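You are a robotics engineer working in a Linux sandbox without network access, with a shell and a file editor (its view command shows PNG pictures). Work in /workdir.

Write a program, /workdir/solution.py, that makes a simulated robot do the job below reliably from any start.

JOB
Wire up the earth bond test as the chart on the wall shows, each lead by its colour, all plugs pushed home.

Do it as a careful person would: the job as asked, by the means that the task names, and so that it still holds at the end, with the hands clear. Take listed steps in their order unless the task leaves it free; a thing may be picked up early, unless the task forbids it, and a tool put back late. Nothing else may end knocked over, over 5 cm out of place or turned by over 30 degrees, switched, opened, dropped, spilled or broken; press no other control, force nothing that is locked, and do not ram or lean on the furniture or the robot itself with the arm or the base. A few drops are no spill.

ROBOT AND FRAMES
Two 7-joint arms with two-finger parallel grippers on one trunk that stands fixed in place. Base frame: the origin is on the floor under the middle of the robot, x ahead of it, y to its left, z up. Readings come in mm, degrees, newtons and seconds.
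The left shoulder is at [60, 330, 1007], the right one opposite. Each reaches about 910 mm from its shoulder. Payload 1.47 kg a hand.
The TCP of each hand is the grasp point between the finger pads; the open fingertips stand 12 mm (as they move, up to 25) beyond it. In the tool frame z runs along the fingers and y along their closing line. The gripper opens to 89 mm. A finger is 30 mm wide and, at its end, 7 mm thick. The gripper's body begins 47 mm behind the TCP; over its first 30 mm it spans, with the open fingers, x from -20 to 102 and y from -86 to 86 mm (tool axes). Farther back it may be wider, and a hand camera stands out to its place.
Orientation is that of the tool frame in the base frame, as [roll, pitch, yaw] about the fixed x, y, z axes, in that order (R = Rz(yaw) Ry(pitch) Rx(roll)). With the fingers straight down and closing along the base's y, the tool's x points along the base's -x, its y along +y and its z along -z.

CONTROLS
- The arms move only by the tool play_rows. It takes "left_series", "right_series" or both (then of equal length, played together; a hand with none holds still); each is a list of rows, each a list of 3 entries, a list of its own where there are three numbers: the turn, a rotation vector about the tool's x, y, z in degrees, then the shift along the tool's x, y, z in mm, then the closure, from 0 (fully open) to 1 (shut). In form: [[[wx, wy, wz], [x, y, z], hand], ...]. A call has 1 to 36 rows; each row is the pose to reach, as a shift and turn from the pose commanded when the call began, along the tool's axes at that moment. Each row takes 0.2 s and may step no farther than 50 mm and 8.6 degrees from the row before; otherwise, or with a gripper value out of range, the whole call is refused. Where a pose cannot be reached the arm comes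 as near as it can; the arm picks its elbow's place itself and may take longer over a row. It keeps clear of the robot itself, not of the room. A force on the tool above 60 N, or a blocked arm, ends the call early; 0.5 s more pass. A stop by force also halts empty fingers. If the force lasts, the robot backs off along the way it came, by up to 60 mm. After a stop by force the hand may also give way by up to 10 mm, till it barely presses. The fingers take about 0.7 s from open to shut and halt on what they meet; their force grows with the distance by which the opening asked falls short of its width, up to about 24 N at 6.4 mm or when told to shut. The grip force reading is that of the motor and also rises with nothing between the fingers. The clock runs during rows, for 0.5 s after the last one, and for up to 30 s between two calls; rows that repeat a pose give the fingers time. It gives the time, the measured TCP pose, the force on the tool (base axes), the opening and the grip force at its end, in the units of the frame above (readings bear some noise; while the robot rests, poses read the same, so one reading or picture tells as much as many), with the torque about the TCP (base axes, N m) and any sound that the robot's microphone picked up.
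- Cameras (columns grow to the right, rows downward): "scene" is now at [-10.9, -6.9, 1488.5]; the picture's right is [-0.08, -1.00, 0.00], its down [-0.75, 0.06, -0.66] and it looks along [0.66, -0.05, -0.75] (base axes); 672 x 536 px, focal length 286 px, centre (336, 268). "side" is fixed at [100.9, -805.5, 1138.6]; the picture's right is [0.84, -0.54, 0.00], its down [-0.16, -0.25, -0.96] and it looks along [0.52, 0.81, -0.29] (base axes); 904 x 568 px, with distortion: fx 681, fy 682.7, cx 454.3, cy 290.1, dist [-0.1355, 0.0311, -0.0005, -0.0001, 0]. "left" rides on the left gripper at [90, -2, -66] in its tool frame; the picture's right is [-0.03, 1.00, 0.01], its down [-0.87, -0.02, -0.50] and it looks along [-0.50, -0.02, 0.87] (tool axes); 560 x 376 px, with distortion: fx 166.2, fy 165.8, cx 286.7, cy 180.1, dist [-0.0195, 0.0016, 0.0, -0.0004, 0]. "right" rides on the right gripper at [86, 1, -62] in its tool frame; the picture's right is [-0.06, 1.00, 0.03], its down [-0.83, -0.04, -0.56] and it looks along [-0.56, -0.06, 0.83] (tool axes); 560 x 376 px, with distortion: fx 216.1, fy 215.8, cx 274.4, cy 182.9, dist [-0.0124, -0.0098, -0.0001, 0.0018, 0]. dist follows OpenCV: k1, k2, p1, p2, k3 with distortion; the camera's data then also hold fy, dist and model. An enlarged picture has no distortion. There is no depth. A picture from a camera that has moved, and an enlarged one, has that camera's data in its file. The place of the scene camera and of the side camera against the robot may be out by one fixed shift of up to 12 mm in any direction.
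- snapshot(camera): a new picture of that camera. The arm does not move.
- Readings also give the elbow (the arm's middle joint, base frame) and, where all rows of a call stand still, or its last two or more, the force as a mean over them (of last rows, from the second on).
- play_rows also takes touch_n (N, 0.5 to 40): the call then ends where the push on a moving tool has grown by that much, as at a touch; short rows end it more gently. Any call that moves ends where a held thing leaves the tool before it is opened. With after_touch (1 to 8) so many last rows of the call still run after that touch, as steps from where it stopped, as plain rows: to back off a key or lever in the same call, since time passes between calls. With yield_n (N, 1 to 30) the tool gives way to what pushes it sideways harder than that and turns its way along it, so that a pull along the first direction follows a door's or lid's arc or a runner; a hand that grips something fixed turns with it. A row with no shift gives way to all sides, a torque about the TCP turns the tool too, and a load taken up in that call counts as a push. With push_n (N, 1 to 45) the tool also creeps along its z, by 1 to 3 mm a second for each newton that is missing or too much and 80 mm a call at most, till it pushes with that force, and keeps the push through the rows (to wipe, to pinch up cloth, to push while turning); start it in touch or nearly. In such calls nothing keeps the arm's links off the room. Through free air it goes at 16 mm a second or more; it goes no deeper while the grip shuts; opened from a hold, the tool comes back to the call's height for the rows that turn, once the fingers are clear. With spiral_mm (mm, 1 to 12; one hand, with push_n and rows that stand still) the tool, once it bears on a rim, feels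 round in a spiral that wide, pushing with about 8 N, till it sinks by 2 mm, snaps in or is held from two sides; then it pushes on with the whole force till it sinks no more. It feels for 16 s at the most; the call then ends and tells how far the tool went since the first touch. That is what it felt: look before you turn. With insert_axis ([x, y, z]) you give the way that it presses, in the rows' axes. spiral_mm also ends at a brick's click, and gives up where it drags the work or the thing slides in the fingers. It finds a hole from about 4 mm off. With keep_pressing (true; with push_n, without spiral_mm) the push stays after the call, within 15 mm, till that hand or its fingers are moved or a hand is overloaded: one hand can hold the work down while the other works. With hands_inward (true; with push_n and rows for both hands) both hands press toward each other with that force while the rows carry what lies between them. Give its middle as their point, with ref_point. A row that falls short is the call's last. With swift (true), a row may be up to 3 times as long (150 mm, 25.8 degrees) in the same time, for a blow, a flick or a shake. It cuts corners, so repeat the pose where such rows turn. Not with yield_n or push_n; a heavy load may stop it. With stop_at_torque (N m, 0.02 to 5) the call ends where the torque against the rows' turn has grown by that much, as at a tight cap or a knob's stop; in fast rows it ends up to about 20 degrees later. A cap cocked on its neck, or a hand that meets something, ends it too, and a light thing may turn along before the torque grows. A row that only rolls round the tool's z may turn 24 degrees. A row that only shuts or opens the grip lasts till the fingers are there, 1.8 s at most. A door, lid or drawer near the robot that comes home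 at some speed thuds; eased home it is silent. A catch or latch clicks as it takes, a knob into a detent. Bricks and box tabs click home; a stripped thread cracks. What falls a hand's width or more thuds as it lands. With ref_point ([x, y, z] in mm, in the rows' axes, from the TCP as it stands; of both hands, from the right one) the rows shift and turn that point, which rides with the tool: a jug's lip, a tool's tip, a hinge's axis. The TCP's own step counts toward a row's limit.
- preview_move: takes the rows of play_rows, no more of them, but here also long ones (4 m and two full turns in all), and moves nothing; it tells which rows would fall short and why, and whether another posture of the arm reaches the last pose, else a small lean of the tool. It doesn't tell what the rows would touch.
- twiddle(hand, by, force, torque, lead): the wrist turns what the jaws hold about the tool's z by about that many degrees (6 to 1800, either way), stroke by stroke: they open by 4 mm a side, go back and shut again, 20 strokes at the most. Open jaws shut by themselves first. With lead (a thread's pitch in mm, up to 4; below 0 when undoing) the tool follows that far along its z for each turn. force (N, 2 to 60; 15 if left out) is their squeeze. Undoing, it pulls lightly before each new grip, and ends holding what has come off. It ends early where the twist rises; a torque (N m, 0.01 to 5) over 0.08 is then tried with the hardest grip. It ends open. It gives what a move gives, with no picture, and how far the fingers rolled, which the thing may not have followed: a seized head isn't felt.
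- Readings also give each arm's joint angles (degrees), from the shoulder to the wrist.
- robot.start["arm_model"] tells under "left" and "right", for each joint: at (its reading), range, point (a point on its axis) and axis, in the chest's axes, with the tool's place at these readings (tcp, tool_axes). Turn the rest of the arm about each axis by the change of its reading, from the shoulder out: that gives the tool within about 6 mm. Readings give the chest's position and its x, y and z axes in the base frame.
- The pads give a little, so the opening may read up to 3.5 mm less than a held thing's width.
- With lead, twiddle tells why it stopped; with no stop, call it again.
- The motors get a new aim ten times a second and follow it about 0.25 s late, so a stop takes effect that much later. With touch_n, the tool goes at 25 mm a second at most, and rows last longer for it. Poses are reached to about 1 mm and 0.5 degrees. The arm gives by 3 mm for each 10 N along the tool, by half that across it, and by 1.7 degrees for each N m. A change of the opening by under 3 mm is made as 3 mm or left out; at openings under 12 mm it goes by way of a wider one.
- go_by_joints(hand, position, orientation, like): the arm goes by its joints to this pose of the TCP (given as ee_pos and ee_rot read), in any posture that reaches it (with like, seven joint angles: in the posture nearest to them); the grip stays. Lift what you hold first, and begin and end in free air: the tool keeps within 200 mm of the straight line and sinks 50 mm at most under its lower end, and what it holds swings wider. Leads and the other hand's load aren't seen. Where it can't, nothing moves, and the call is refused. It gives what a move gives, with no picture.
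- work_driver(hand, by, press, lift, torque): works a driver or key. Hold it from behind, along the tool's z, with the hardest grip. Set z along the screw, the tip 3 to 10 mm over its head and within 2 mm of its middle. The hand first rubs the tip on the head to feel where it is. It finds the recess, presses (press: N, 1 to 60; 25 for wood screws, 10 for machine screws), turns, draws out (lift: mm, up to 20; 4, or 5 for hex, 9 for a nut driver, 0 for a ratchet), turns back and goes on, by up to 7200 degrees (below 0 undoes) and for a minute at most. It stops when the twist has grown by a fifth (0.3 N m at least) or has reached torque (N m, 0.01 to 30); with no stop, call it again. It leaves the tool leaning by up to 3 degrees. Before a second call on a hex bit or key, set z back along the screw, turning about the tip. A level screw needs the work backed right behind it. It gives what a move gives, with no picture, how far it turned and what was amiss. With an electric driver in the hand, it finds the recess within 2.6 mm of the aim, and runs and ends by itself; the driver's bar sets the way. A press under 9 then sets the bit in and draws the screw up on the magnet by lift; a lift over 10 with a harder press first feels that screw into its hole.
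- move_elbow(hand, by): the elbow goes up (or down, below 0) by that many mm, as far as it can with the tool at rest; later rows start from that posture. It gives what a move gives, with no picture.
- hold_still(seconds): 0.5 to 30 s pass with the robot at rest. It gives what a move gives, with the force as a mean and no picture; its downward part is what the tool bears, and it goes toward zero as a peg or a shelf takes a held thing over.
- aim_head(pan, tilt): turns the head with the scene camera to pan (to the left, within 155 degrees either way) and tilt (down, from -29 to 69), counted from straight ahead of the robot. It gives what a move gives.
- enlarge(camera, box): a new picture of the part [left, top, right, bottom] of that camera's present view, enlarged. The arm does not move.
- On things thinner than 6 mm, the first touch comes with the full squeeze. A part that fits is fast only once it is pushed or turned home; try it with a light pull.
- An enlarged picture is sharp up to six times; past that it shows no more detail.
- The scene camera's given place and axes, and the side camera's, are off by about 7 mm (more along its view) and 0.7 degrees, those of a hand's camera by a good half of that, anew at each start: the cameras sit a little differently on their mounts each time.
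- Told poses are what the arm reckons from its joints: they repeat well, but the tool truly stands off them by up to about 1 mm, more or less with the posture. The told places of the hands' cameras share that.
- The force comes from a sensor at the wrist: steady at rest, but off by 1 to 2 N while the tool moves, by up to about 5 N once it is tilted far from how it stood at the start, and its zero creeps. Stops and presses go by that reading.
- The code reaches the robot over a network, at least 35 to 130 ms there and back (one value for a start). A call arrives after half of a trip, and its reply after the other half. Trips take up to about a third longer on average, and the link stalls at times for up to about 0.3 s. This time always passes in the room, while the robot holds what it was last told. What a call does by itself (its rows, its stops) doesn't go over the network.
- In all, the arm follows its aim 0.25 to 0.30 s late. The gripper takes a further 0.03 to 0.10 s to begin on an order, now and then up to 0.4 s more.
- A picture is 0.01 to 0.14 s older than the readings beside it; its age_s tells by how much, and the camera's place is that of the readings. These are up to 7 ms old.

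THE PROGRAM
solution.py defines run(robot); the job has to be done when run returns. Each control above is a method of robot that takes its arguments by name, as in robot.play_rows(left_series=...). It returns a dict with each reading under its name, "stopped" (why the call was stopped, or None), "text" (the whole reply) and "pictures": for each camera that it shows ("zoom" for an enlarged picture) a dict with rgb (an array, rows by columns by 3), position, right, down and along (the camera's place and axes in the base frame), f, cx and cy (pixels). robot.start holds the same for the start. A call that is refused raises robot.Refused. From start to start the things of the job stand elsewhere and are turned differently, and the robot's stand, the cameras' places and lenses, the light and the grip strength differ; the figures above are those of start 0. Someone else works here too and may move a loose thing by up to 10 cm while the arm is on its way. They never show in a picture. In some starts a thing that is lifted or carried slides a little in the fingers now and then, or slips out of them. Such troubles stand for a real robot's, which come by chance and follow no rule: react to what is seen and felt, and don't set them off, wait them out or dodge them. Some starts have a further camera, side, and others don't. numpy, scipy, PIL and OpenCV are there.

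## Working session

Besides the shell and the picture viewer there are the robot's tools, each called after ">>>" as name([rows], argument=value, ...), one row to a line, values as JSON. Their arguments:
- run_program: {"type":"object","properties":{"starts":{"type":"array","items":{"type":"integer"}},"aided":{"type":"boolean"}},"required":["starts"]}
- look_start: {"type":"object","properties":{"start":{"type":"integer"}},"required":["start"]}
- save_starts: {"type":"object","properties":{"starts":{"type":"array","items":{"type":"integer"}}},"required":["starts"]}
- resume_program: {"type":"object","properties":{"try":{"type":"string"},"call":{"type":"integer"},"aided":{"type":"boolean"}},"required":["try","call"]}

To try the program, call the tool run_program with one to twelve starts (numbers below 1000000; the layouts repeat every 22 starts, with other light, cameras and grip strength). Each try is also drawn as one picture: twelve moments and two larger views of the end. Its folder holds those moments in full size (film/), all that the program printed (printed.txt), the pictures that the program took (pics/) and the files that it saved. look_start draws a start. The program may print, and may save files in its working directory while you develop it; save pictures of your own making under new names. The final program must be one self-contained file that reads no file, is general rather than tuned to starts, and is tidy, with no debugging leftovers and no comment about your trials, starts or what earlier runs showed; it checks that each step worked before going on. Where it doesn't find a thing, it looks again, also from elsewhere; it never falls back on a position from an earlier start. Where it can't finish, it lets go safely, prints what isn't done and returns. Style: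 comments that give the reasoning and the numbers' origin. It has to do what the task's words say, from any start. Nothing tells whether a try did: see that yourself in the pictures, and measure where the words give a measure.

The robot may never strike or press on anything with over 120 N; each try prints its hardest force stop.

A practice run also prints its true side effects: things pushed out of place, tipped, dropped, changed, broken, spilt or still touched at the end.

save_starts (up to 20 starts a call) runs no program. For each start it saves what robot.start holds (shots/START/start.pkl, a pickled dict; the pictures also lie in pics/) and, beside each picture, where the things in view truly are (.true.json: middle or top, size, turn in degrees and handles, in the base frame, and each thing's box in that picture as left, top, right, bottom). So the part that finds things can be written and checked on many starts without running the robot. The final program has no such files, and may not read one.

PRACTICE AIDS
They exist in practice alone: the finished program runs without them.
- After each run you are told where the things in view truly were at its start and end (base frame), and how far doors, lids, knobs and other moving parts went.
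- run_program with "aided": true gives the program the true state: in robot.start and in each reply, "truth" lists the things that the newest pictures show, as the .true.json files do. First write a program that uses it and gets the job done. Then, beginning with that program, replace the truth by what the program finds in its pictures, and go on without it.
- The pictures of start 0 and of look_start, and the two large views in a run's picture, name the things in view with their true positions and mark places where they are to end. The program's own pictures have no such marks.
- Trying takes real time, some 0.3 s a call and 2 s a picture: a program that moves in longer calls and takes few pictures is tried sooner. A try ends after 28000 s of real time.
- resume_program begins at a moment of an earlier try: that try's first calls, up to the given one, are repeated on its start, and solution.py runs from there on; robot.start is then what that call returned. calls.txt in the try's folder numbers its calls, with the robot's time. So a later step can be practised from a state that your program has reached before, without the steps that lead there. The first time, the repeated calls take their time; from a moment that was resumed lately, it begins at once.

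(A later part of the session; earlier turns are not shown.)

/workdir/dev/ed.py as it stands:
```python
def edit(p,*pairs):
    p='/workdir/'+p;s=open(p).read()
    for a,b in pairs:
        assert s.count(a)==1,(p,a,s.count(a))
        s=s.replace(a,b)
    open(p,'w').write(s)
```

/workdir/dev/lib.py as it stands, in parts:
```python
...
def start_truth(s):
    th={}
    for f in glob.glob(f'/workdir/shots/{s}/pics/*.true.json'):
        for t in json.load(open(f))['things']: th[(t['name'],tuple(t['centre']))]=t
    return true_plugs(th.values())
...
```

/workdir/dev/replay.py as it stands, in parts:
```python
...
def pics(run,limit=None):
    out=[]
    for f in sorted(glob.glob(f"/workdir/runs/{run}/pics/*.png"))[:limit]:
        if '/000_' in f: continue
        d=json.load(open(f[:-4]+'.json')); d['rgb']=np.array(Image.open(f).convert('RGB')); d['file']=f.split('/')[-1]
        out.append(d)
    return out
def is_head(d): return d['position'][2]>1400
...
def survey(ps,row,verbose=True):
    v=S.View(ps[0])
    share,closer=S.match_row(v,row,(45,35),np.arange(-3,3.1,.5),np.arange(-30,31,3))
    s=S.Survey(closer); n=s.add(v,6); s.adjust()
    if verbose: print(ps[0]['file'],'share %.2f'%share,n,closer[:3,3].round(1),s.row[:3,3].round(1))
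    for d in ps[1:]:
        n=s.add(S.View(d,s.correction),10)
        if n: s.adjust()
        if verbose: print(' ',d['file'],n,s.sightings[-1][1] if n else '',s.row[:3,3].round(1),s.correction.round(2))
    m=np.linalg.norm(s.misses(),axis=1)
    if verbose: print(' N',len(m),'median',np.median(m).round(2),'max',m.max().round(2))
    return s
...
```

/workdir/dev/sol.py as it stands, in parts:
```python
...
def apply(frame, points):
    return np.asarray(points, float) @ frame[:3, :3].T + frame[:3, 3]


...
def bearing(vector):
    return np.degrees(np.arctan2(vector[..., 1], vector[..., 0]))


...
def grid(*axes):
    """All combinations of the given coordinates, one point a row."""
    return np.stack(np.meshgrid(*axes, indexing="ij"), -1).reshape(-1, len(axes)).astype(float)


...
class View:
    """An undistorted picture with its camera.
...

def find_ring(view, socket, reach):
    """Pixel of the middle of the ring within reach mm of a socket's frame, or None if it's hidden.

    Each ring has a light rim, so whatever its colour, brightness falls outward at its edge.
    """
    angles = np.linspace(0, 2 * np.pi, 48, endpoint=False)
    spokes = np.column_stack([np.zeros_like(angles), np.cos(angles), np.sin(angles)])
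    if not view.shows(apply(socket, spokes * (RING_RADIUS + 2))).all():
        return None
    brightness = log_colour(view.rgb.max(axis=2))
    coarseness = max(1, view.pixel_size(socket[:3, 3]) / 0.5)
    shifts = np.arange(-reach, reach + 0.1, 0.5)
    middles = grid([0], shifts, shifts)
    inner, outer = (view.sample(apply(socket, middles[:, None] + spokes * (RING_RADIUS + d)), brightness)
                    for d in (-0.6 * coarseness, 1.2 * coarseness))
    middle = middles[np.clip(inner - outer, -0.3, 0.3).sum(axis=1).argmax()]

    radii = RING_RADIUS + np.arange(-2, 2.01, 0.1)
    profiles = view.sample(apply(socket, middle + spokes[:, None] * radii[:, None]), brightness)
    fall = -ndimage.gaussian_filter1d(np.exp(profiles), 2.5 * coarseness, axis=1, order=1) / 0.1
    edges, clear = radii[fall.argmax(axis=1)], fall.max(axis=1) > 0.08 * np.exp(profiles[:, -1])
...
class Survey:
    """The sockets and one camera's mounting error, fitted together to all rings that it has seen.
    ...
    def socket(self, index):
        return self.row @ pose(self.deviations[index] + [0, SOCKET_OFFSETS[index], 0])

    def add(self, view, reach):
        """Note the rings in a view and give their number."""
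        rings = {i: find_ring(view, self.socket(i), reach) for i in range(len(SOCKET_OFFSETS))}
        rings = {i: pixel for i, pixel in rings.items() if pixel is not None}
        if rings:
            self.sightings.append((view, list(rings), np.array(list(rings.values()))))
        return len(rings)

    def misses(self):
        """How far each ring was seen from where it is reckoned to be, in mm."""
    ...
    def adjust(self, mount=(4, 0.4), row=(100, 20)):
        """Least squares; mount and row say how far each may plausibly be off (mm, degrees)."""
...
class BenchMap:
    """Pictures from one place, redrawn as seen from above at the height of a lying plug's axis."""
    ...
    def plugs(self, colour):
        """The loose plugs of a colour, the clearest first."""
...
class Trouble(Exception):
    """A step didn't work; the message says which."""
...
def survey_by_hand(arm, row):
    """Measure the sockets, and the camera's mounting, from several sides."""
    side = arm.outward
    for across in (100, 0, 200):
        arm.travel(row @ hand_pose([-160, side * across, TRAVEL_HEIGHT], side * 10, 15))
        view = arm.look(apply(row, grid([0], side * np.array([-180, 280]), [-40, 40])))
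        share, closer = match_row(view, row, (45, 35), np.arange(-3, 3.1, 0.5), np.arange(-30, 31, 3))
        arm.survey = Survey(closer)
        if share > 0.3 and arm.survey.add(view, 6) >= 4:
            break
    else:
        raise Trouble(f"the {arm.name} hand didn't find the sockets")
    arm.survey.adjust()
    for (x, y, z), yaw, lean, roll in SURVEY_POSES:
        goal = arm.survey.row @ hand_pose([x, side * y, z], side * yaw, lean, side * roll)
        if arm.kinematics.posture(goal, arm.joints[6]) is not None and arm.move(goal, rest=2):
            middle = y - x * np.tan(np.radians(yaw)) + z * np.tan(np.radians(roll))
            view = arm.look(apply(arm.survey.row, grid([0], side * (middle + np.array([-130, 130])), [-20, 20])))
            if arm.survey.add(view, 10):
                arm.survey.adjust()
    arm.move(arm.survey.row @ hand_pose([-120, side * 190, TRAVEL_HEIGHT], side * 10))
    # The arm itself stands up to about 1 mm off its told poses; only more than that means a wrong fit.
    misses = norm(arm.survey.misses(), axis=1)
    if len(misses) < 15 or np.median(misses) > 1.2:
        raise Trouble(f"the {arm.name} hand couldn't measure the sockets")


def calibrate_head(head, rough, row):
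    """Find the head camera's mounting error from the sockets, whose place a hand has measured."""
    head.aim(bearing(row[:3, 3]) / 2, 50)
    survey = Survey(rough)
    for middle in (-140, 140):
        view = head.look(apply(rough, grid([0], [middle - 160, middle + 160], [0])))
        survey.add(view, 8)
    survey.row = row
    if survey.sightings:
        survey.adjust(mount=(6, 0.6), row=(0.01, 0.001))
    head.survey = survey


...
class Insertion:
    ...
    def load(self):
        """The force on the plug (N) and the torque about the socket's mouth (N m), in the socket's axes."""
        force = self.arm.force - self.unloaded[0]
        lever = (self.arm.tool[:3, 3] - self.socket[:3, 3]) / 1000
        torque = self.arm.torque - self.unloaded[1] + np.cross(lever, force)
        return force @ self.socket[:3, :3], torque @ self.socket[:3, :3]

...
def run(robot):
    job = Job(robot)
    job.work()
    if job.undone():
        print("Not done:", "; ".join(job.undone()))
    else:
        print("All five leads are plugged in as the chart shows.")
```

```bash
cd /workdir; cp -r src src_v4; cp solution.py dev/solution_v4.py; cd dev; python3 - <<'EOF'
from ed import edit
edit('src/40_sockets.py',
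('''def find_ring(view, socket, reach):
    """Pixel of the middle of the ring within reach mm of a socket's frame, or None if it's hidden.
''','''def find_ring(view, socket):
    """Pixel of the middle of the ring near a socket's frame, or None if it's hidden.
'''),
('''    shifts = np.arange(-reach, reach + 0.1, 0.5)
''','''    # A matched row may lie anywhere on its rings, even at their edge; the next ring is 40 mm away.
    shifts = np.arange(-16, 16.1, 0.5)
'''),
('''    def add(self, view, reach):''','''    def add(self, view):'''),
('''find_ring(view, self.socket(i), reach)''','''find_ring(view, self.socket(i))'''))
edit('src/65_calibrate.py',
('arm.survey.add(view, 6)','arm.survey.add(view)'),
('arm.survey.add(view, 10)','arm.survey.add(view)'),
('''    head.aim(bearing(row[:3, 3]) / 2, 50)
    survey = Survey(rough)
    for middle in (-140, 140):
        view = head.look(apply(rough, grid([0], [middle - 160, middle + 160], [0])))
        survey.add(view, 8)
    survey.row = row
    if survey.sightings:
        survey.adjust(mount=(6, 0.6), row=(0.01, 0.001))
    head.survey = survey
''','''    halves = [apply(rough, grid([0], [-20 * side, 300 * side], [0])) for side in (-1, 1)]
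    for guess, pan, tilt in ((rough, 0, 50), (row, 4, 47), (rough, -4, 53)):
        head.aim(bearing(row[:3, 3]) / 2 + pan, tilt)
        survey = Survey(guess)
        if all(survey.add(head.look(half)) >= 3 for half in halves):
            survey.row = row
            survey.adjust(mount=(6, 0.6), row=(0.01, 0.001))
            # Rings that were rightly found keep to the row's pattern within a few tenths of a millimetre.
            if np.median(norm(survey.deviations, axis=1)) < 0.5:
                head.survey = survey
                return
    raise Trouble("the head couldn't measure the sockets")
'''))
EOF
cd ..; dev/build.sh; cd dev; sed -i 's/s.add(v,6)/s.add(v)/; s/,s.correction),10)/,s.correction))/' replay.py; cat replay_all.py
cat > t_cal.py <<'EOF'
import os
os.environ['OMP_NUM_THREADS']='1'; os.environ['OPENBLAS_NUM_THREADS']='1'
import sys,glob,numpy as np,pickle,cv2,time
cv2.setNumThreads(1)
import sol as S, replay as R
from multiprocessing import Pool
res=pickle.load(open('head.pkl','rb'))
class FakeHead:
    def __init__(s,pics): s.pics=list(pics); s.aims=0
    def aim(s,*a): s.aims+=1
    def look(s,p): return S.View(s.pics.pop(0))
def one(run):
    r=res[run]
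    P=R.pics(run,40); rough=r['rough']
    i=0
    while R.is_head(P[i]): i+=1
    j=i
    while j<len(P) and not R.is_head(P[j]): j+=1
    g=P[i:j]
    high=[k for k,d in enumerate(g) if d['position'][2]>g[0]['position'][2]-15]
    txt=[]
    for part,old in zip((g[:high[1]],g[high[1]:]),r['firsts']):
        s=S.Survey(old[1]); s.add(S.View(part[0])); s.adjust()
        for d in part[1:]:
            if s.add(S.View(d,s.correction)): s.adjust()
        m=np.linalg.norm(s.misses(),axis=1)
        o=S.Survey(old[2]); o.deviations=old[4]
        ch=max(np.linalg.norm(s.socket(k)[:3,3]-o.socket(k)[:3,3]) for k in range(11))
        txt.append('N%d max %.1f change %.2f'%(len(m),m.max(),ch))
    h=FakeHead(P[j+1:j+3]); S.calibrate_head(h,rough,r['row'])
    return ' '.join([run[-4:],*txt,'head',str(h.survey.correction.round(1))])
if __name__=='__main__':
    with Pool(2) as p:
        for t in p.imap(one,[k for k in res if 'odd' not in res[k]]): print(t)
EOF
time python3 t_cal.py
```

```text
import sys,glob,pickle,numpy as np
from multiprocessing import Pool
from replay import *
W={0:'green',1:'red',2:'black',3:'green',4:'yellow',5:'red',6:'black',7:'blue',8:'yellow',9:'blue'}
def one(run):
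    P=pics(run); row=rough_of(P)
    groups=[];cur=[]
    for d in P:
        if is_head(d):
            if cur: groups.append(cur); cur=[]
        else: cur.append(d)
    g=[g for g in groups if len(g)>12][0]
    z=[S.within(row,d['position'])[2] for d in g]
    k=5+int(np.argmax(z[5:]))
    L,R=survey(g[:k],row,False),survey(g[k:],row,False)
    out=run+' '
    for s in (L,R):
        m=np.linalg.norm(s.misses(),axis=1); out+='n%d %.2f/%.2f '%(len(m),np.median(m),m.max())
    out+=str(S.within(R.row,L.row[:3,3]).round(1))+' '
    for d,grp in zip(P[-3:],([0,1,2],[3,4,5,6,7],[8,9])):
        full={0:[0,1,2],3:[3,4,5,6,7],8:[8,9,10]}[grp[0]]
        ac=S.SOCKET_OFFSETS[full]
        mid=S.apply(L.row,[-15,ac.mean(),0])
        s=L if mid[1]>=0 else R
        near=S.BenchMap([S.View(d,s.correction)],s.row,(-80,ac.min()-45),(50,ac.max()+45),.5)
        out+='| '+' '.join('%.1f'%S.seat_depth(near,W[i],s.socket(i)) for i in grp)+' '
    for s in (L,R):
        for v,_,_ in s.sightings: v.rgb=None
    pickle.dump((L,R),open(f'/tmp/surv_{run}.pkl','wb'))
    return out
if __name__=='__main__':
    runs=[x.split('/')[-1] for p in sys.argv[1:] for x in sorted(glob.glob(f'/workdir/runs/{p}_*'))]
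    with Pool(4) as p:
        for o in p.imap(one,runs): print(o)
1012 N35 max 0.5 change 0.00 N38 max 0.3 change 0.00 head [ -2.8   1.9 -20.5  -0.2  -0.5   0.2]
1013 N35 max 0.3 change 0.15 N39 max 0.9 change 0.00 head [-2.9 -0.8  0.1  0.1 -0.3  0.5]
1014 N38 max 0.4 change 0.00 N39 max 0.3 change 0.00 head [-1.7 -5.2  0.4  1.1 -0.1 -0.2]
1015 N43 max 1.1 change 0.00 N39 max 0.4 change 0.09 head [-2.1 -4.8  8.4  0.9 -0.2 -0.1]
1016 N39 max 0.6 change 0.05 N38 max 0.3 change 0.00 head [-1.2  3.8 -7.7 -0.6 -0.5  0.4]
1017 N39 max 0.5 change 0.03 N40 max 0.5 change 0.09 head [-5.9 -3.9 -8.9  0.7  0.1  0.1]
1018 N33 max 0.2 change 0.00 N40 max 0.5 change 0.03 head [ 2.2 -1.9  8.2  0.2  0.4  0.1]
1019 N38 max 0.3 change 0.22 N42 max 0.6 change 0.00 head [-4.  -4.2 11.4  0.7 -0.3 -0.2]
1020 N40 max 0.3 change 0.00 N36 max 0.4 change 0.00 head [-5.6 -2.1 -0.6  0.3  0.1  0.4]
1021 N36 max 0.3 change 0.01 N38 max 0.3 change 0.00 head [ 1.3  1.9  9.1 -0.5  0.1  0.2]
1022 N39 max 0.6 change 0.15 N30 max 0.2 change 0.00 head [ 0.6 -1.   3.7  0.1 -0.   0.1]
1023 N37 max 0.3 change 0.00 N37 max 0.3 change 0.00 head [ 0.8 -1.3 -5.8  0.3 -0.2  0.2]
1024 N43 max 1.0 change 0.12 N40 max 0.3 change 0.00 head [ 1.3  0.1 -7.4  0.  -0.2  0.1]
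1025 N37 max 0.5 change 0.00 N40 max 0.2 change 0.00 head [-1.2 -0.3 -3.7  0.1 -0.1 -0.5]
1026 N42 max 0.4 change 0.12 N38 max 0.3 change 0.03 head [-5.3  0.1 -8.9  0.1 -0.5  0.8]
1027 N43 max 0.2 change 0.00 N41 max 0.5 change 0.07 head [ 6.2 -1.2 -3.4  0.3 -0.2  0.3]
1028 N44 max 0.3 change 0.00 N38 max 0.2 change 0.04 head [-6.7 -0.6 -7.   0.1 -0.3  0.8]
1029 N36 max 0.3 change 0.00 N39 max 0.2 change 0.14 head [  3.6   2.5 -10.3  -0.4   0.5   0.1]
1030 N38 max 0.2 change 0.05 N41 max 0.4 change 0.00 head [-4.2 -1.   2.6  0.1 -0.3  0.2]
1032 N37 max 0.3 change 0.38 N38 max 0.4 change 0.18 head [-2.2 -2.4 10.5  0.3  0.3 -0.6]
1033 N35 max 0.2 change 0.00 N43 max 0.5 change 0.52 head [-3.2 -1.3 -3.2  0.2 -0.2  0.8]
2200 N37 max 0.4 change 0.20 N40 max 0.3 change 0.00 head [-6.1 -1.3 -6.5  0.3 -0.6 -0.1]
2201 N37 max 0.4 change 0.00 N39 max 0.2 change 0.00 head [ 7.4 -2.5 -4.8  0.4  0.1  0.2]
2202 N38 max 0.5 change 0.10 N42 max 0.5 change 0.16 head [-0.2  4.  -5.8 -0.7 -0.  -0.7]
2203 N37 max 0.7 change 0.47 N43 max 0.4 change 0.00 head [-1.2  2.1 -7.8 -0.3 -0.1 -0.6]
2204 N38 max 0.3 change 0.26 N38 max 0.4 change 0.25 head [ 2.1  0.   0.8  0.  -0.   0.2]
2205 N38 max 0.7 change 0.00 N38 max 0.3 change 0.30 head [-4.5  2.2 14.2 -0.4 -0.2  0. ]
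2206 N34 max 0.3 change 0.00 N40 max 0.8 change 0.00 head [ 0.8 -0.8  5.8  0.   0.1  0.6]
2207 N35 max 0.4 change 0.16 N42 max 0.2 change 0.00 head [ 4.9 -3.9 -2.6  0.7  0.2 -0.1]
2208 N38 max 0.2 change 0.04 N39 max 0.3 change 0.25 head [ 4.8 -3.5  8.7  0.6  0.3 -0.5]
2209 N41 max 1.0 change 0.07 N40 max 0.3 change 0.00 head [  5.8  -1.7 -15.6   0.5   0.4  -0.1]
2210 N39 max 0.3 change 0.10 N30 max 0.2 change 0.00 head [ 1.4  3.1 -2.5 -0.5 -0.2 -0.4]
2211 N39 max 0.4 change 0.20 N40 max 0.2 change 0.07 head [ 2.5  1.  -1.5 -0.2  0.3 -0.7]
2212 N39 max 0.5 change 0.00 N41 max 0.8 change 0.08 head [ 7.7 -0.8 -2.   0.1  0.2  0.4]
2213 N40 max 0.5 change 0.03 N40 max 0.4 change 0.46 head [-2.2  1.7 -6.  -0.2 -0.4 -0.4]
2214 N39 max 0.3 change 0.04 N37 max 0.3 change 0.13 head [-2.4 -3.   4.7  0.5 -0.1 -0.6]
2215 N39 max 0.3 change 0.06 N37 max 0.4 change 0.00 head [ -0.5   4.  -27.8  -0.5  -0.6   0.2]
2216 N37 max 0.3 change 0.00 N37 max 0.2 change 0.03 head [-0.6 -3.2 -2.8  0.6  0.3  0.5]
2217 N39 max 0.5 change 0.00 N38 max 0.4 change 0.00 head [ 4.3 -1.2 10.8  0.2  1.   0.6]
2218 N41 max 0.6 change 0.00 N43 max 1.1 change 0.55 head [ 4.3  1.8 -2.3 -0.3  0.3 -0.3]
2219 N38 max 0.4 change 0.46 N42 max 0.6 change 0.00 head [-2.5  0.3  2.1 -0.1 -0.3  0. ]
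2220 N37 max 0.4 change 0.19 N37 max 0.2 change 0.05 head [-3.   2.7 -3.8 -0.5 -0.1 -0.5]
2221 N37 max 0.4 change 0.00 N39 max 0.3 change 0.00 head [-2.2 -1.5  0.5  0.3 -0.3 -0.8]
real	2m29.060s
user	4m23.873s
sys	0m25.174s
```

```bash
cd /workdir; cat dev/lastpics.py; cat runs/031_start2220/printed.txt; python3 dev/lastpics.py 030_start2203 031_start2220 030_start2210 031_start2214
```

```text
import sys,glob
from PIL import Image
rows=[]
for r in sys.argv[1:]:
    f=sorted(glob.glob(f'/workdir/runs/{r}/pics/*zoom*.png'))[-3:]
    rows.append([Image.open(x).convert('RGB') for x in f])
w,h=rows[0][0].size
im=Image.new('RGB',(3*w,h*len(rows)))
for j,row in enumerate(rows):
    for i,x in enumerate(row): im.paste(x.resize((w,h)),(i*w,j*h))
im.save('/workdir/view/last.png'); print(im.size)
Trying again: the pin didn't find the hole.
Trying again: the pin didn't find the hole.
All five leads are plugged in as the chart shows.
(1680, 1500)
```

View /workdir/view/last.png

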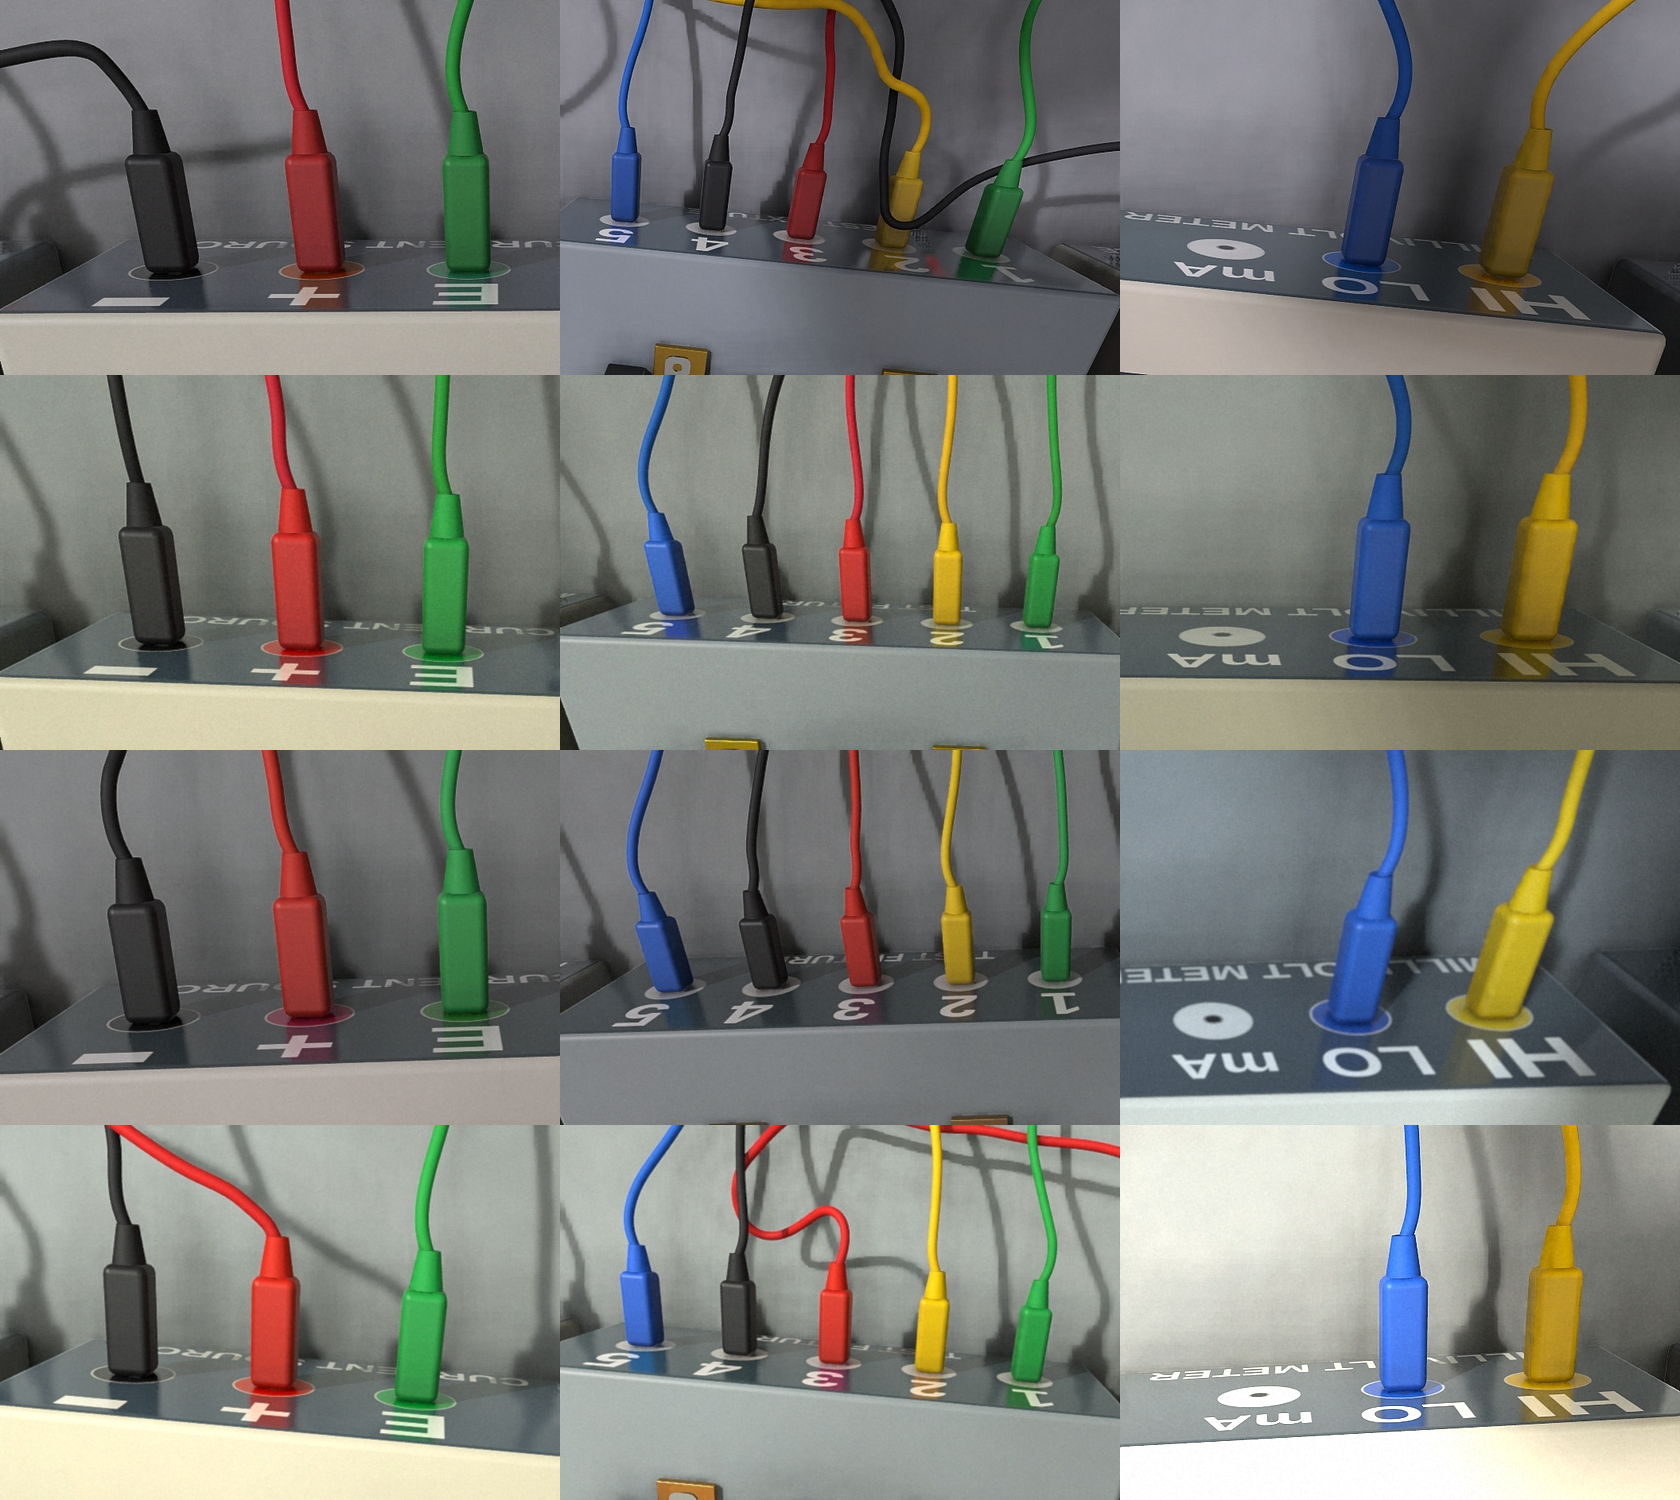

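>>> save_starts(starts=[2200,2201,2202,2203,2204,2205,2206,2207,2208,2209,2210,2211,2212,2213,2214,2215,2216,2217,2219,1012])

```text
shots/2200: start.pkl, pics/000_scene.true.json, pics/000_right.true.json, pics/000_left.true.json, pics/000_side.true.json
shots/2201: start.pkl, pics/000_scene.true.json, pics/000_right.true.json, pics/000_left.true.json, pics/000_side.true.json
shots/2202: start.pkl, pics/000_scene.true.json, pics/000_right.true.json, pics/000_left.true.json, pics/000_side.true.json
shots/2203: start.pkl, pics/000_scene.true.json, pics/000_right.true.json, pics/000_left.true.json, pics/000_side.true.json
shots/2204: start.pkl, pics/000_scene.true.json, pics/000_right.true.json, pics/000_left.true.json, pics/000_side.true.json
shots/2205: start.pkl, pics/000_scene.true.json, pics/000_right.true.json, pics/000_left.true.json, pics/000_side.true.json
shots/2206: start.pkl, pics/000_scene.true.json, pics/000_right.true.json, pics/000_left.true.json, pics/000_side.true.json
shots/2207: start.pkl, pics/000_scene.true.json, pics/000_right.true.json, pics/000_left.true.json, pics/000_side.true.json
shots/2208: start.pkl, pics/000_scene.true.json, pics/000_right.true.json, pics/000_left.true.json, pics/000_side.true.json
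shots/2209: start.pkl, pics/000_scene.true.json, pics/000_right.true.json, pics/000_left.true.json, pics/000_side.true.json
shots/2210: start.pkl, pics/000_scene.true.json, pics/000_right.true.json, pics/000_left.true.json, pics/000_side.true.json
shots/2211: start.pkl, pics/000_scene.true.json, pics/000_right.true.json, pics/000_left.true.json, pics/000_side.true.json
shots/2212: start.pkl, pics/000_scene.true.json, pics/000_right.true.json, pics/000_left.true.json, pics/000_side.true.json
shots/2213: start.pkl, pics/000_scene.true.json, pics/000_right.true.json, pics/000_left.true.json, pics/000_side.true.json
shots/2214: start.pkl, pics/000_scene.true.json, pics/000_right.true.json, pics/000_left.true.json, pics/000_side.true.json
shots/2215: start.pkl, pics/000_scene.true.json, pics/000_right.true.json, pics/000_left.true.json, pics/000_side.true.json
shots/2216: start.pkl, pics/000_scene.true.json, pics/000_right.true.json, pics/000_left.true.json, pics/000_side.true.json
shots/2217: start.pkl, pics/000_scene.true.json, pics/000_right.true.json, pics/000_left.true.json, pics/000_side.true.json
shots/2219: start.pkl, pics/000_scene.true.json, pics/000_right.true.json, pics/000_left.true.json, pics/000_side.true.json
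shots/1012: start.pkl, pics/000_scene.true.json, pics/000_right.true.json, pics/000_left.true.json, pics/000_side.true.json
```

```bash
cd /workdir; cat src/50_map.py; grep -n "def viewpoints" -A22 src/70_plan.py; cat dev/lib.py | head -40
```

```text
# ---------------------------------------------------------------- plugs and leads on the bench

def round_section(x, radius):
    angles = np.linspace(0, 2 * np.pi, 12, endpoint=False)
    return np.column_stack([np.full(12, x), radius * np.cos(angles), radius * np.sin(angles)])


# The coloured parts of a plug as convex point sets: the body with its edges rounded by about a
# millimetre, the tapered boot, and the first bit of cable. The last two tell back from front.
PLUG_PARTS = (np.vstack([grid([-BODY + cut[0], -cut[0]], [cut[1] - 6, 6 - cut[1]], [cut[2] - 6, 6 - cut[2]])
                         for cut in 1.3 * (1 - np.eye(3))]),
              np.vstack([round_section(-BODY, 4.5), round_section(-BODY - BOOT, 3)]),
              np.vstack([round_section(-BODY - BOOT - x, CABLE_WIDTH / 2) for x in (0, 4)]))
COURSE_STEP = 5
PLUG_AXIS = grid(-np.arange(0, BODY + BOOT + 1, COURSE_STEP), [0], [0])


@dataclass(eq=False)
class Plug:
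    colour: str
    frame: np.ndarray
    quality: float          # how well it matches a plug's outline and colour, from 0 to 1
    course: np.ndarray      # points along the plug and its cable, COURSE_STEP apart from the origin on
    lying: bool = True      # it rests on the bench
    hidden: bool = False    # only guessed, from where its cable goes out of sight

    @property
    def middle(self):
        return apply(self.frame, [-BODY / 2, 0, 0])

    @property
    def curl(self):
        """By how many degrees the cable bends to the left on its way from the plug."""
        return wrap(np.diff(bearing(np.diff(self.course, axis=0)))).sum()


class BenchMap:
    """Pictures from one place, redrawn as seen from above at the height of a lying plug's axis."""

    def __init__(self, views, row, low, high, step, seated=(), hand=None):
        """low and high are corners in the row's frame; seated plugs and the hand's points are left out."""
        self.frame = row @ pose([*low, PLUG_WIDTH / 2 - SOCKET_HEIGHT])
        self.step, self.eye = step, views[0].eye
        xs, ys = (np.arange(a, b, step) for a, b in zip(low, high))
        self.shape = (len(xs), len(ys))
        points = apply(self.frame, grid(xs - low[0], ys - low[1], [0])).reshape(*self.shape, 3)
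        on_bench = ((xs > BENCH_FRONT + 3) & (xs < WALL - 20))[:, None] & (np.abs(ys) < BENCH_SIDE - 5)
        hiding = [apply(row, grid(*np.transpose(INSTRUMENTS) + [-1.5, 1.5]))]
        in_sight = on_bench & ~self.outline(hiding)

        self.shown = np.zeros(self.shape, bool)
        self.rgb = np.zeros((*self.shape, 3), np.float32)
        self.masks = {colour: np.zeros(self.shape, np.float32) for colour in COLOURS}
        for view in views:
            shown = view.shows(points)
            if hand is not None:
                shown &= view.project(points)[..., 1] < view.project(hand)[:, 1].min() - 5
            if (shown & in_sight).any():
                rgb, new = view.sample(points), shown & ~self.shown
                self.rgb[new] = rgb[new]
                for colour, mask in colour_masks(rgb, shown & in_sight, 36 / step).items():
                    self.masks[colour][new] = mask[new]
                self.shown |= shown
        self.others = {colour: np.max([self.masks[other] for other in COLOURS if other != colour], axis=0)
                       for colour in COLOURS}
        self.known = self.shown & in_sight
        self.seated = self.outline([apply(socket, grid([-BODY - BOOT, 0], [-9, 9], [-9, 9]))
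                                    for socket in seated])

    def cells(self, points):
        """Where points appear in the map, as (row, column): a raised one shifts away from the camera."""
        local, eye = within(self.frame, points), within(self.frame, self.eye)
        return (eye[:2] + (local - eye)[..., :2] * eye[2] / (eye[2] - local[..., 2:])) / self.step

    def place(self, cell):
        return apply(self.frame, [cell[0] * self.step, cell[1] * self.step, 0])

    @staticmethod
    def at(image, cells):
        table = cells.reshape(len(cells), -1, 2).astype(np.float32)
        values = cv2.remap(image.astype(np.float32, copy=False), table[..., 1], table[..., 0], cv2.INTER_LINEAR)
        return values.reshape(cells.shape[:-1] + image.shape[2:])

    def read(self, image, points):
        return self.at(image, self.cells(points))

    def outline(self, solids, shape=None, origin=0):
        """The cells that convex solids cover, in the map or in a window of it."""
        image = np.zeros(shape or self.shape, np.uint8)
        for solid in solids:
            corners = np.round((self.cells(solid) - origin)[:, ::-1] * 16).astype(np.int32)
            cv2.fillConvexPoly(image, cv2.convexHull(corners), 1, shift=4)
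        return image > 0

    def evidence(self, colour):
        """1 on this colour, -1 on bare bench, about 0 where it could be hidden."""
        own = self.masks[colour]
        return ((2 * own - 1 + 0.8 * np.minimum(self.others[colour], 1 - own)) * self.known).astype(np.float32)

    def plugs(self, colour):
        """The loose plugs of a colour, the clearest first."""
        evidence = self.evidence(colour)
        thick = opened((self.masks[colour] > 0.4) & self.known & ~self.seated, 7 / self.step)
        # A cable across a plug cuts it in two; the dilation joins the halves.
        blobs, count = ndimage.label(cv2.dilate(thick.astype(np.uint8), disc(9 / self.step)))
        found = []
        for label in range(1, count + 1):
            cells = np.argwhere((blobs == label) & thick)
            if len(cells) * self.step ** 2 < 0.3 * BODY * PLUG_WIDTH:
                continue
            for filled, frame in self.fit_plugs(evidence * ~self.seated, cells):
                frame, strength = refine([self], colour, frame, lying=True)
                quality = strength * np.sqrt(max(filled, 0))
                if filled > 0.25 and quality > 0.22:        # a plug in plain view has about 0.5
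                    found.append(self.with_cable(evidence, colour, frame, quality))
        found.sort(key=lambda plug: -plug.quality)
        return [plug for i, plug in enumerate(found)
                if all(norm(plug.middle - other.middle) > 0.8 * PLUG_WIDTH for other in found[:i])]

    def with_cable(self, evidence, colour, frame, quality):
        """A pin's shadow can pass for a boot, so the plug is turned round if only its front has a cable."""
        course = self.trace(evidence, frame)
        if len(course) < 2 * len(PLUG_AXIS):
            turned, _ = refine([self], colour, frame @ level_pose([-BODY, 0, 0], 180), lying=True)
            other_way = self.trace(evidence, turned)
            if len(other_way) > 2 * len(course):
                frame, course = turned, other_way
        return Plug(colour, frame, quality, course)

    def far_end(self, colour, socket):
        """A guess at the loose plug of a lead, by following the cable from its plug in a socket."""
        boot = self.place(self.cells(apply(socket, PLUG_AXIS[-1])))
        start = level_pose(boot, yaw_of(socket)) @ pose(-PLUG_AXIS[-1])
        course = self.trace(self.evidence(colour), start, CABLE_LENGTH)[::-1]
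        frame = level_pose(course[0], bearing(course[0] - course[4])) @ pose(-PLUG_AXIS[-1])
        return Plug(colour, frame, 0, np.vstack([apply(frame, PLUG_AXIS), course[1:35]]), lying=False, hidden=True)

    def hidden_by(self, plug, colour):
        """Whether a cable of that colour crosses over this plug's half of its lead, from 0 to 1."""
        points = np.linspace(plug.course[:-1], plug.course[1:], COURSE_STEP, endpoint=False)
        covered = cv2.dilate(self.masks[colour], disc(9 / self.step)) * (self.masks[plug.colour] < 0.3)
        return min(self.read(covered, points).sum() / CABLE_WIDTH, 1)

    def fit_plugs(self, evidence, cells):
        """Explain a blob by one plug, or by two that touch. Gives (quality, frame) for each."""
        half = int(40 / self.step)
        low = np.maximum(cells.min(axis=0) - half, 0)
        high = cells.max(axis=0) + half
        window = evidence[low[0]:high[0], low[1]:high[1]]
        middle = cells.mean(axis=0)
        allowed = np.zeros(window.shape, np.uint8)
        allowed[tuple((cells - low).T)] = 1
        allowed = cv2.dilate(allowed, disc(7 / self.step))

        def frame_at(cell, yaw):
            return level_pose(self.place(cell), yaw) @ pose([BODY / 2, 0, 0])

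        def covered(frame, shape=window.shape, origin=low):
            return self.outline([apply(frame, part) for part in PLUG_PARTS], shape, origin)

        @functools.cache
        def template(yaw):
            image = covered(frame_at(middle, yaw), (2 * half + 1,) * 2, middle - half).astype(np.float32)
            return cv2.GaussianBlur(image / image.sum(), (0, 0), 1)

        def best_at(image, yaw):
            score = cv2.filter2D(image, -1, template(yaw), borderType=cv2.BORDER_CONSTANT) * allowed
            cell = np.unravel_index(score.argmax(), score.shape)
            return score[cell], yaw, frame_at(low + cell, yaw)

        def best(image, yaws=range(0, 360, 10)):
            return max((best_at(image, yaw) for yaw in yaws), key=lambda fit: fit[0])

        def refined(image, fit):
            return best(image, range(fit[1] - 8, fit[1] + 9, 2))

        def without(fit):
            return np.where(covered(fit[2]), np.minimum(window, 0), window)

        fits = [refined(window, best(window))]
        if best(without(fits[0]))[0] > 0.3:
            pairs = []
            for first in sorted((best_at(window, yaw) for yaw in range(0, 360, 20)), key=lambda fit: -fit[0])[:8]:
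                second = best(without(first))
                for _ in range(2):
                    first = refined(without(second), first)
                    second = refined(without(first), second)
                pairs.append((window[covered(first[2]) | covered(second[2])].sum(), [first, second]))
            pair = max(pairs, key=lambda pair: pair[0])[1]
            if min(fit[0] for fit in pair) > 0.45:
                fits = pair
        return [(window[covered(frame)].mean(), frame) for _, _, frame in fits]

    def trace(self, evidence, frame, length=CABLE_LENGTH // 2):
        """Follow the cable back from a plug by a beam search that favours its colour and gentle bends."""
        paths, scores = apply(frame, PLUG_AXIS)[None], np.zeros(1)
        headings = np.array([np.radians(yaw_of(frame) + 180)])
        bends = np.radians([-40, -28, -18, -11, -5, 0, 5, 11, 18, 28, 40])
        ridge = cv2.GaussianBlur(evidence, (0, 0), 1 / self.step)
        for index in range(length // COURSE_STEP):
            parents = np.repeat(np.arange(len(paths)), len(bends))
            bend = np.tile(bends, len(paths))
            headings = headings[parents] + bend
            # Over its first 40 mm the cable sinks from the plug's axis to the bench.
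            ends = paths[parents, -1] + COURSE_STEP * np.column_stack(
                [np.cos(headings), np.sin(headings), np.full(len(bend), -0.1 * (index < 8))])
            scores = scores[parents] + self.read(ridge, ends) - 3 * bend ** 2
            # Only the best path to each place is kept, or the beam would fill up with near twins.
            order = np.argsort(-scores)[:400]
            places = np.round(np.column_stack([ends[order, :2] / 1.5, headings[order] / 0.2]))
            keep = order[np.sort(np.unique(places, axis=0, return_index=True)[1])[:80]]
            paths = np.concatenate([paths[parents[keep]], ends[keep, None]], axis=1)
            headings, scores = headings[keep], scores[keep]
        # The trace ends where 10 mm of it are bare bench, or 90 mm are hidden.
        values = self.read(ridge, paths[0])
        for end in range(len(PLUG_AXIS), len(values)):
            if values[end:end + 2].max() < -0.5 or values[end:end + 18].max() < 0.1:
                return paths[0][:end]
        return paths[0]


234:    def viewpoints(self, arms, point):
235-        """Arms with poses whose camera looks down on the point, from beside the head's line of sight."""
236-        x, y, _ = within(self.row, point)
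237-        outward = 1 if point[1] > 0 else -1
238-        for ahead, aside, lean in ((40, 40, -5), (20, 60, 0), (0, 80, 8), (-30, 90, 15), (-70, 90, 25)):
239-            for arm, side in itertools.product(arms, (outward, -outward)):
240-                tool = self.row @ hand_pose([x + ahead, y + side * aside, TRAVEL_HEIGHT], 0, lean)
241-                if self.clear([tool], 20) and arm.kinematics.posture(tool) is not None:
242-                    yield arm, tool
243-        raise Trouble("no hand has a good view")
244-
245-
246-def free_spots(bench, row, plug, target):
247-    """Frames where the plug could be laid with room for the fingers, the best first."""
248-    own = bench.outline([point + grid([-12, 12], [-12, 12], [0]) for point in plug.course[:22]])
249-    taken = (bench.others[plug.colour] > 0.5) | ((bench.masks[plug.colour] > 0.5) & ~own)
250-    room = ndimage.distance_transform_edt(~taken) * bench.step
251-    # Plugged leads hang about 35 mm up, so both that height and the bench have to be free.
252-    probes = grid([-35, -20, -5, 8], [0], [0, 18, 35])
253-    spots = [row @ level_pose([x, y, PLUG_WIDTH / 2 - SOCKET_HEIGHT], yaw)
254-             for x, y, yaw in grid(range(-225, -60, 10), range(-430, 431, 10), [-30, 0, 30])]
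255-    points = np.array([apply(spot, probes) for spot in spots])
256-    distance = norm(points[:, 3] - plug.middle, axis=1)
import json,cv2,pickle,numpy as np,sys,glob
sys.path.insert(0,'/workdir/dev')
from mont import *
np.set_printoptions(precision=2,suppress=True,linewidth=180)
def load(p):
    p=p[:-4] if p.endswith('.png') else p
    d=json.load(open(p+'.json'))
    for k in ('position','right','down','along','dist'):
        if k in d: d[k]=np.array(d[k],float)
    d['rgb']=cv2.imread(p+'.png')[...,::-1].copy()
    return d
def ray(p,u,v):
    d=p['right']*(u-p['cx'])/p['f']+p['down']*(v-p['cy'])/p.get('fy',p['f'])+p['along']
    return d/np.linalg.norm(d)
def tri(obs):
    A=np.zeros((3,3));b=np.zeros(3)
    for o,d in obs:
        M=np.eye(3)-np.outer(d,d);A+=M;b+=M@o
    x=np.linalg.solve(A,b)
    return x,[np.linalg.norm(np.cross(x-o,d)) for o,d in obs]
def true_plugs(things):
    out=[]
    for t in things:
        if 'plug' in t['name']:
            a=np.radians(t['yaw']+90);out.append((t['name'].split()[0],np.array(t['centre'])+13*np.array([np.cos(a),np.sin(a),0]),t['yaw']+90))
    return out
def start_truth(s):
    th={}
    for f in glob.glob(f'/workdir/shots/{s}/pics/*.true.json'):
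        for t in json.load(open(f))['things']: th[(t['name'],tuple(t['centre']))]=t
    return true_plugs(th.values())
CC={'green':(0,170,0),'red':(255,0,0),'black':(0,0,0),'yellow':(240,200,0),'blue':(0,80,255)}
def draw_map(m,plugs=()):
    from sol import apply,PLUG_PARTS
    im=np.where(m.known[...,None],235,170)*np.ones(3)
    for c,k in m.masks.items(): im=im*(1-k[...,None])+k[...,None]*np.array(CC[c])
    im=im.astype(np.uint8).copy()
    for p in plugs:
        for part in PLUG_PARTS[:2]:
            cv2.polylines(im,[cv2.convexHull(np.round(m.cells(apply(p.frame,part))[:,::-1]).astype(np.int32))],True,(255,0,255),1)
```

```bash
cd /workdir/dev; cat > t_margin.py <<'EOF'
import os
os.environ['OMP_NUM_THREADS']='1'; os.environ['OPENBLAS_NUM_THREADS']='1'
import sys,glob,numpy as np,pickle,cv2,time
cv2.setNumThreads(1)
import sol as S, replay as R, lib
from t_cal import FakeHead,res
from multiprocessing import Pool
def one(run):
    r=res[run]; P=[lib.load(f'/workdir/runs/{run}/pics/{f}') for f in r['files']]
    h=FakeHead(P[1:3]); S.calibrate_head(h,r['rough'],r['row'])
    far=S.BenchMap([S.View(p,h.survey.correction) for p in P[3:5]],r['row'],(S.BENCH_FRONT-15,-S.BENCH_SIDE),(170,S.BENCH_SIDE),1)
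    errs=[]
    for c in S.COLOURS:
        for p in far.plugs(c)[:2]:
            t=[x for x in lib.start_truth(run[-4:]) if x[0]==c]
            if not t: continue
            t=min(t,key=lambda x:np.linalg.norm(x[1]-p.frame[:3,3]))
            e=p.frame[:3,3]-t[1]
            if np.linalg.norm(e)<15: errs.append(e)
    e=np.array(errs)
    return '%s n%d mean %s max %.1f'%(run[-4:],len(e),e.mean(0).round(1),np.linalg.norm(e[:,:2],axis=1).max())
if __name__=='__main__':
    with Pool(2) as p:
        for t in p.imap(one,[k for k in res if 'odd' not in res[k] and os.path.exists('/workdir/shots/'+k[-4:])]): print(t)
EOF
time python3 t_margin.py
```

```text
1012 n10 mean [-0.1 -0.1 -0.1] max 1.0
2200 n10 mean [ 0.3 -0.   0.1] max 0.9
2201 n10 mean [-0.1 -0.3 -0.2] max 1.7
2202 n10 mean [ 0.5 -0.2 -0.1] max 1.1
2203 n10 mean [ 0.6  0.2 -0.1] max 1.9
2204 n10 mean [-0.3  0.4 -0.1] max 1.4
2205 n10 mean [-0.6 -0.4 -1.1] max 1.3
2206 n10 mean [-0.4  0.1  0.3] max 1.2
2207 n10 mean [0.3 0.1 0.7] max 1.5
2208 n10 mean [-0.3  0.1 -0.3] max 1.0
2209 n10 mean [-0.6 -0.3 -0.5] max 1.7
2210 n10 mean [0.  0.1 0.6] max 1.3
2211 n10 mean [0.1 0.6 0.1] max 1.6
2212 n10 mean [-0.4 -0.5  0.2] max 1.2
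2213 n10 mean [ 0.4 -0.7 -0. ] max 1.3
2214 n10 mean [-0.2  0.2 -0.3] max 1.1
2215 n10 mean [-0.2  0.6 -1.2] max 1.3
2216 n10 mean [-0.2 -0.1 -0.1] max 1.2
2217 n10 mean [-0.2 -0.  -0.9] max 1.2
2219 n10 mean [ 0.  -0.5 -0.6] max 1.7
real	0m28.573s
user	0m53.242s
sys	0m0.869s
```

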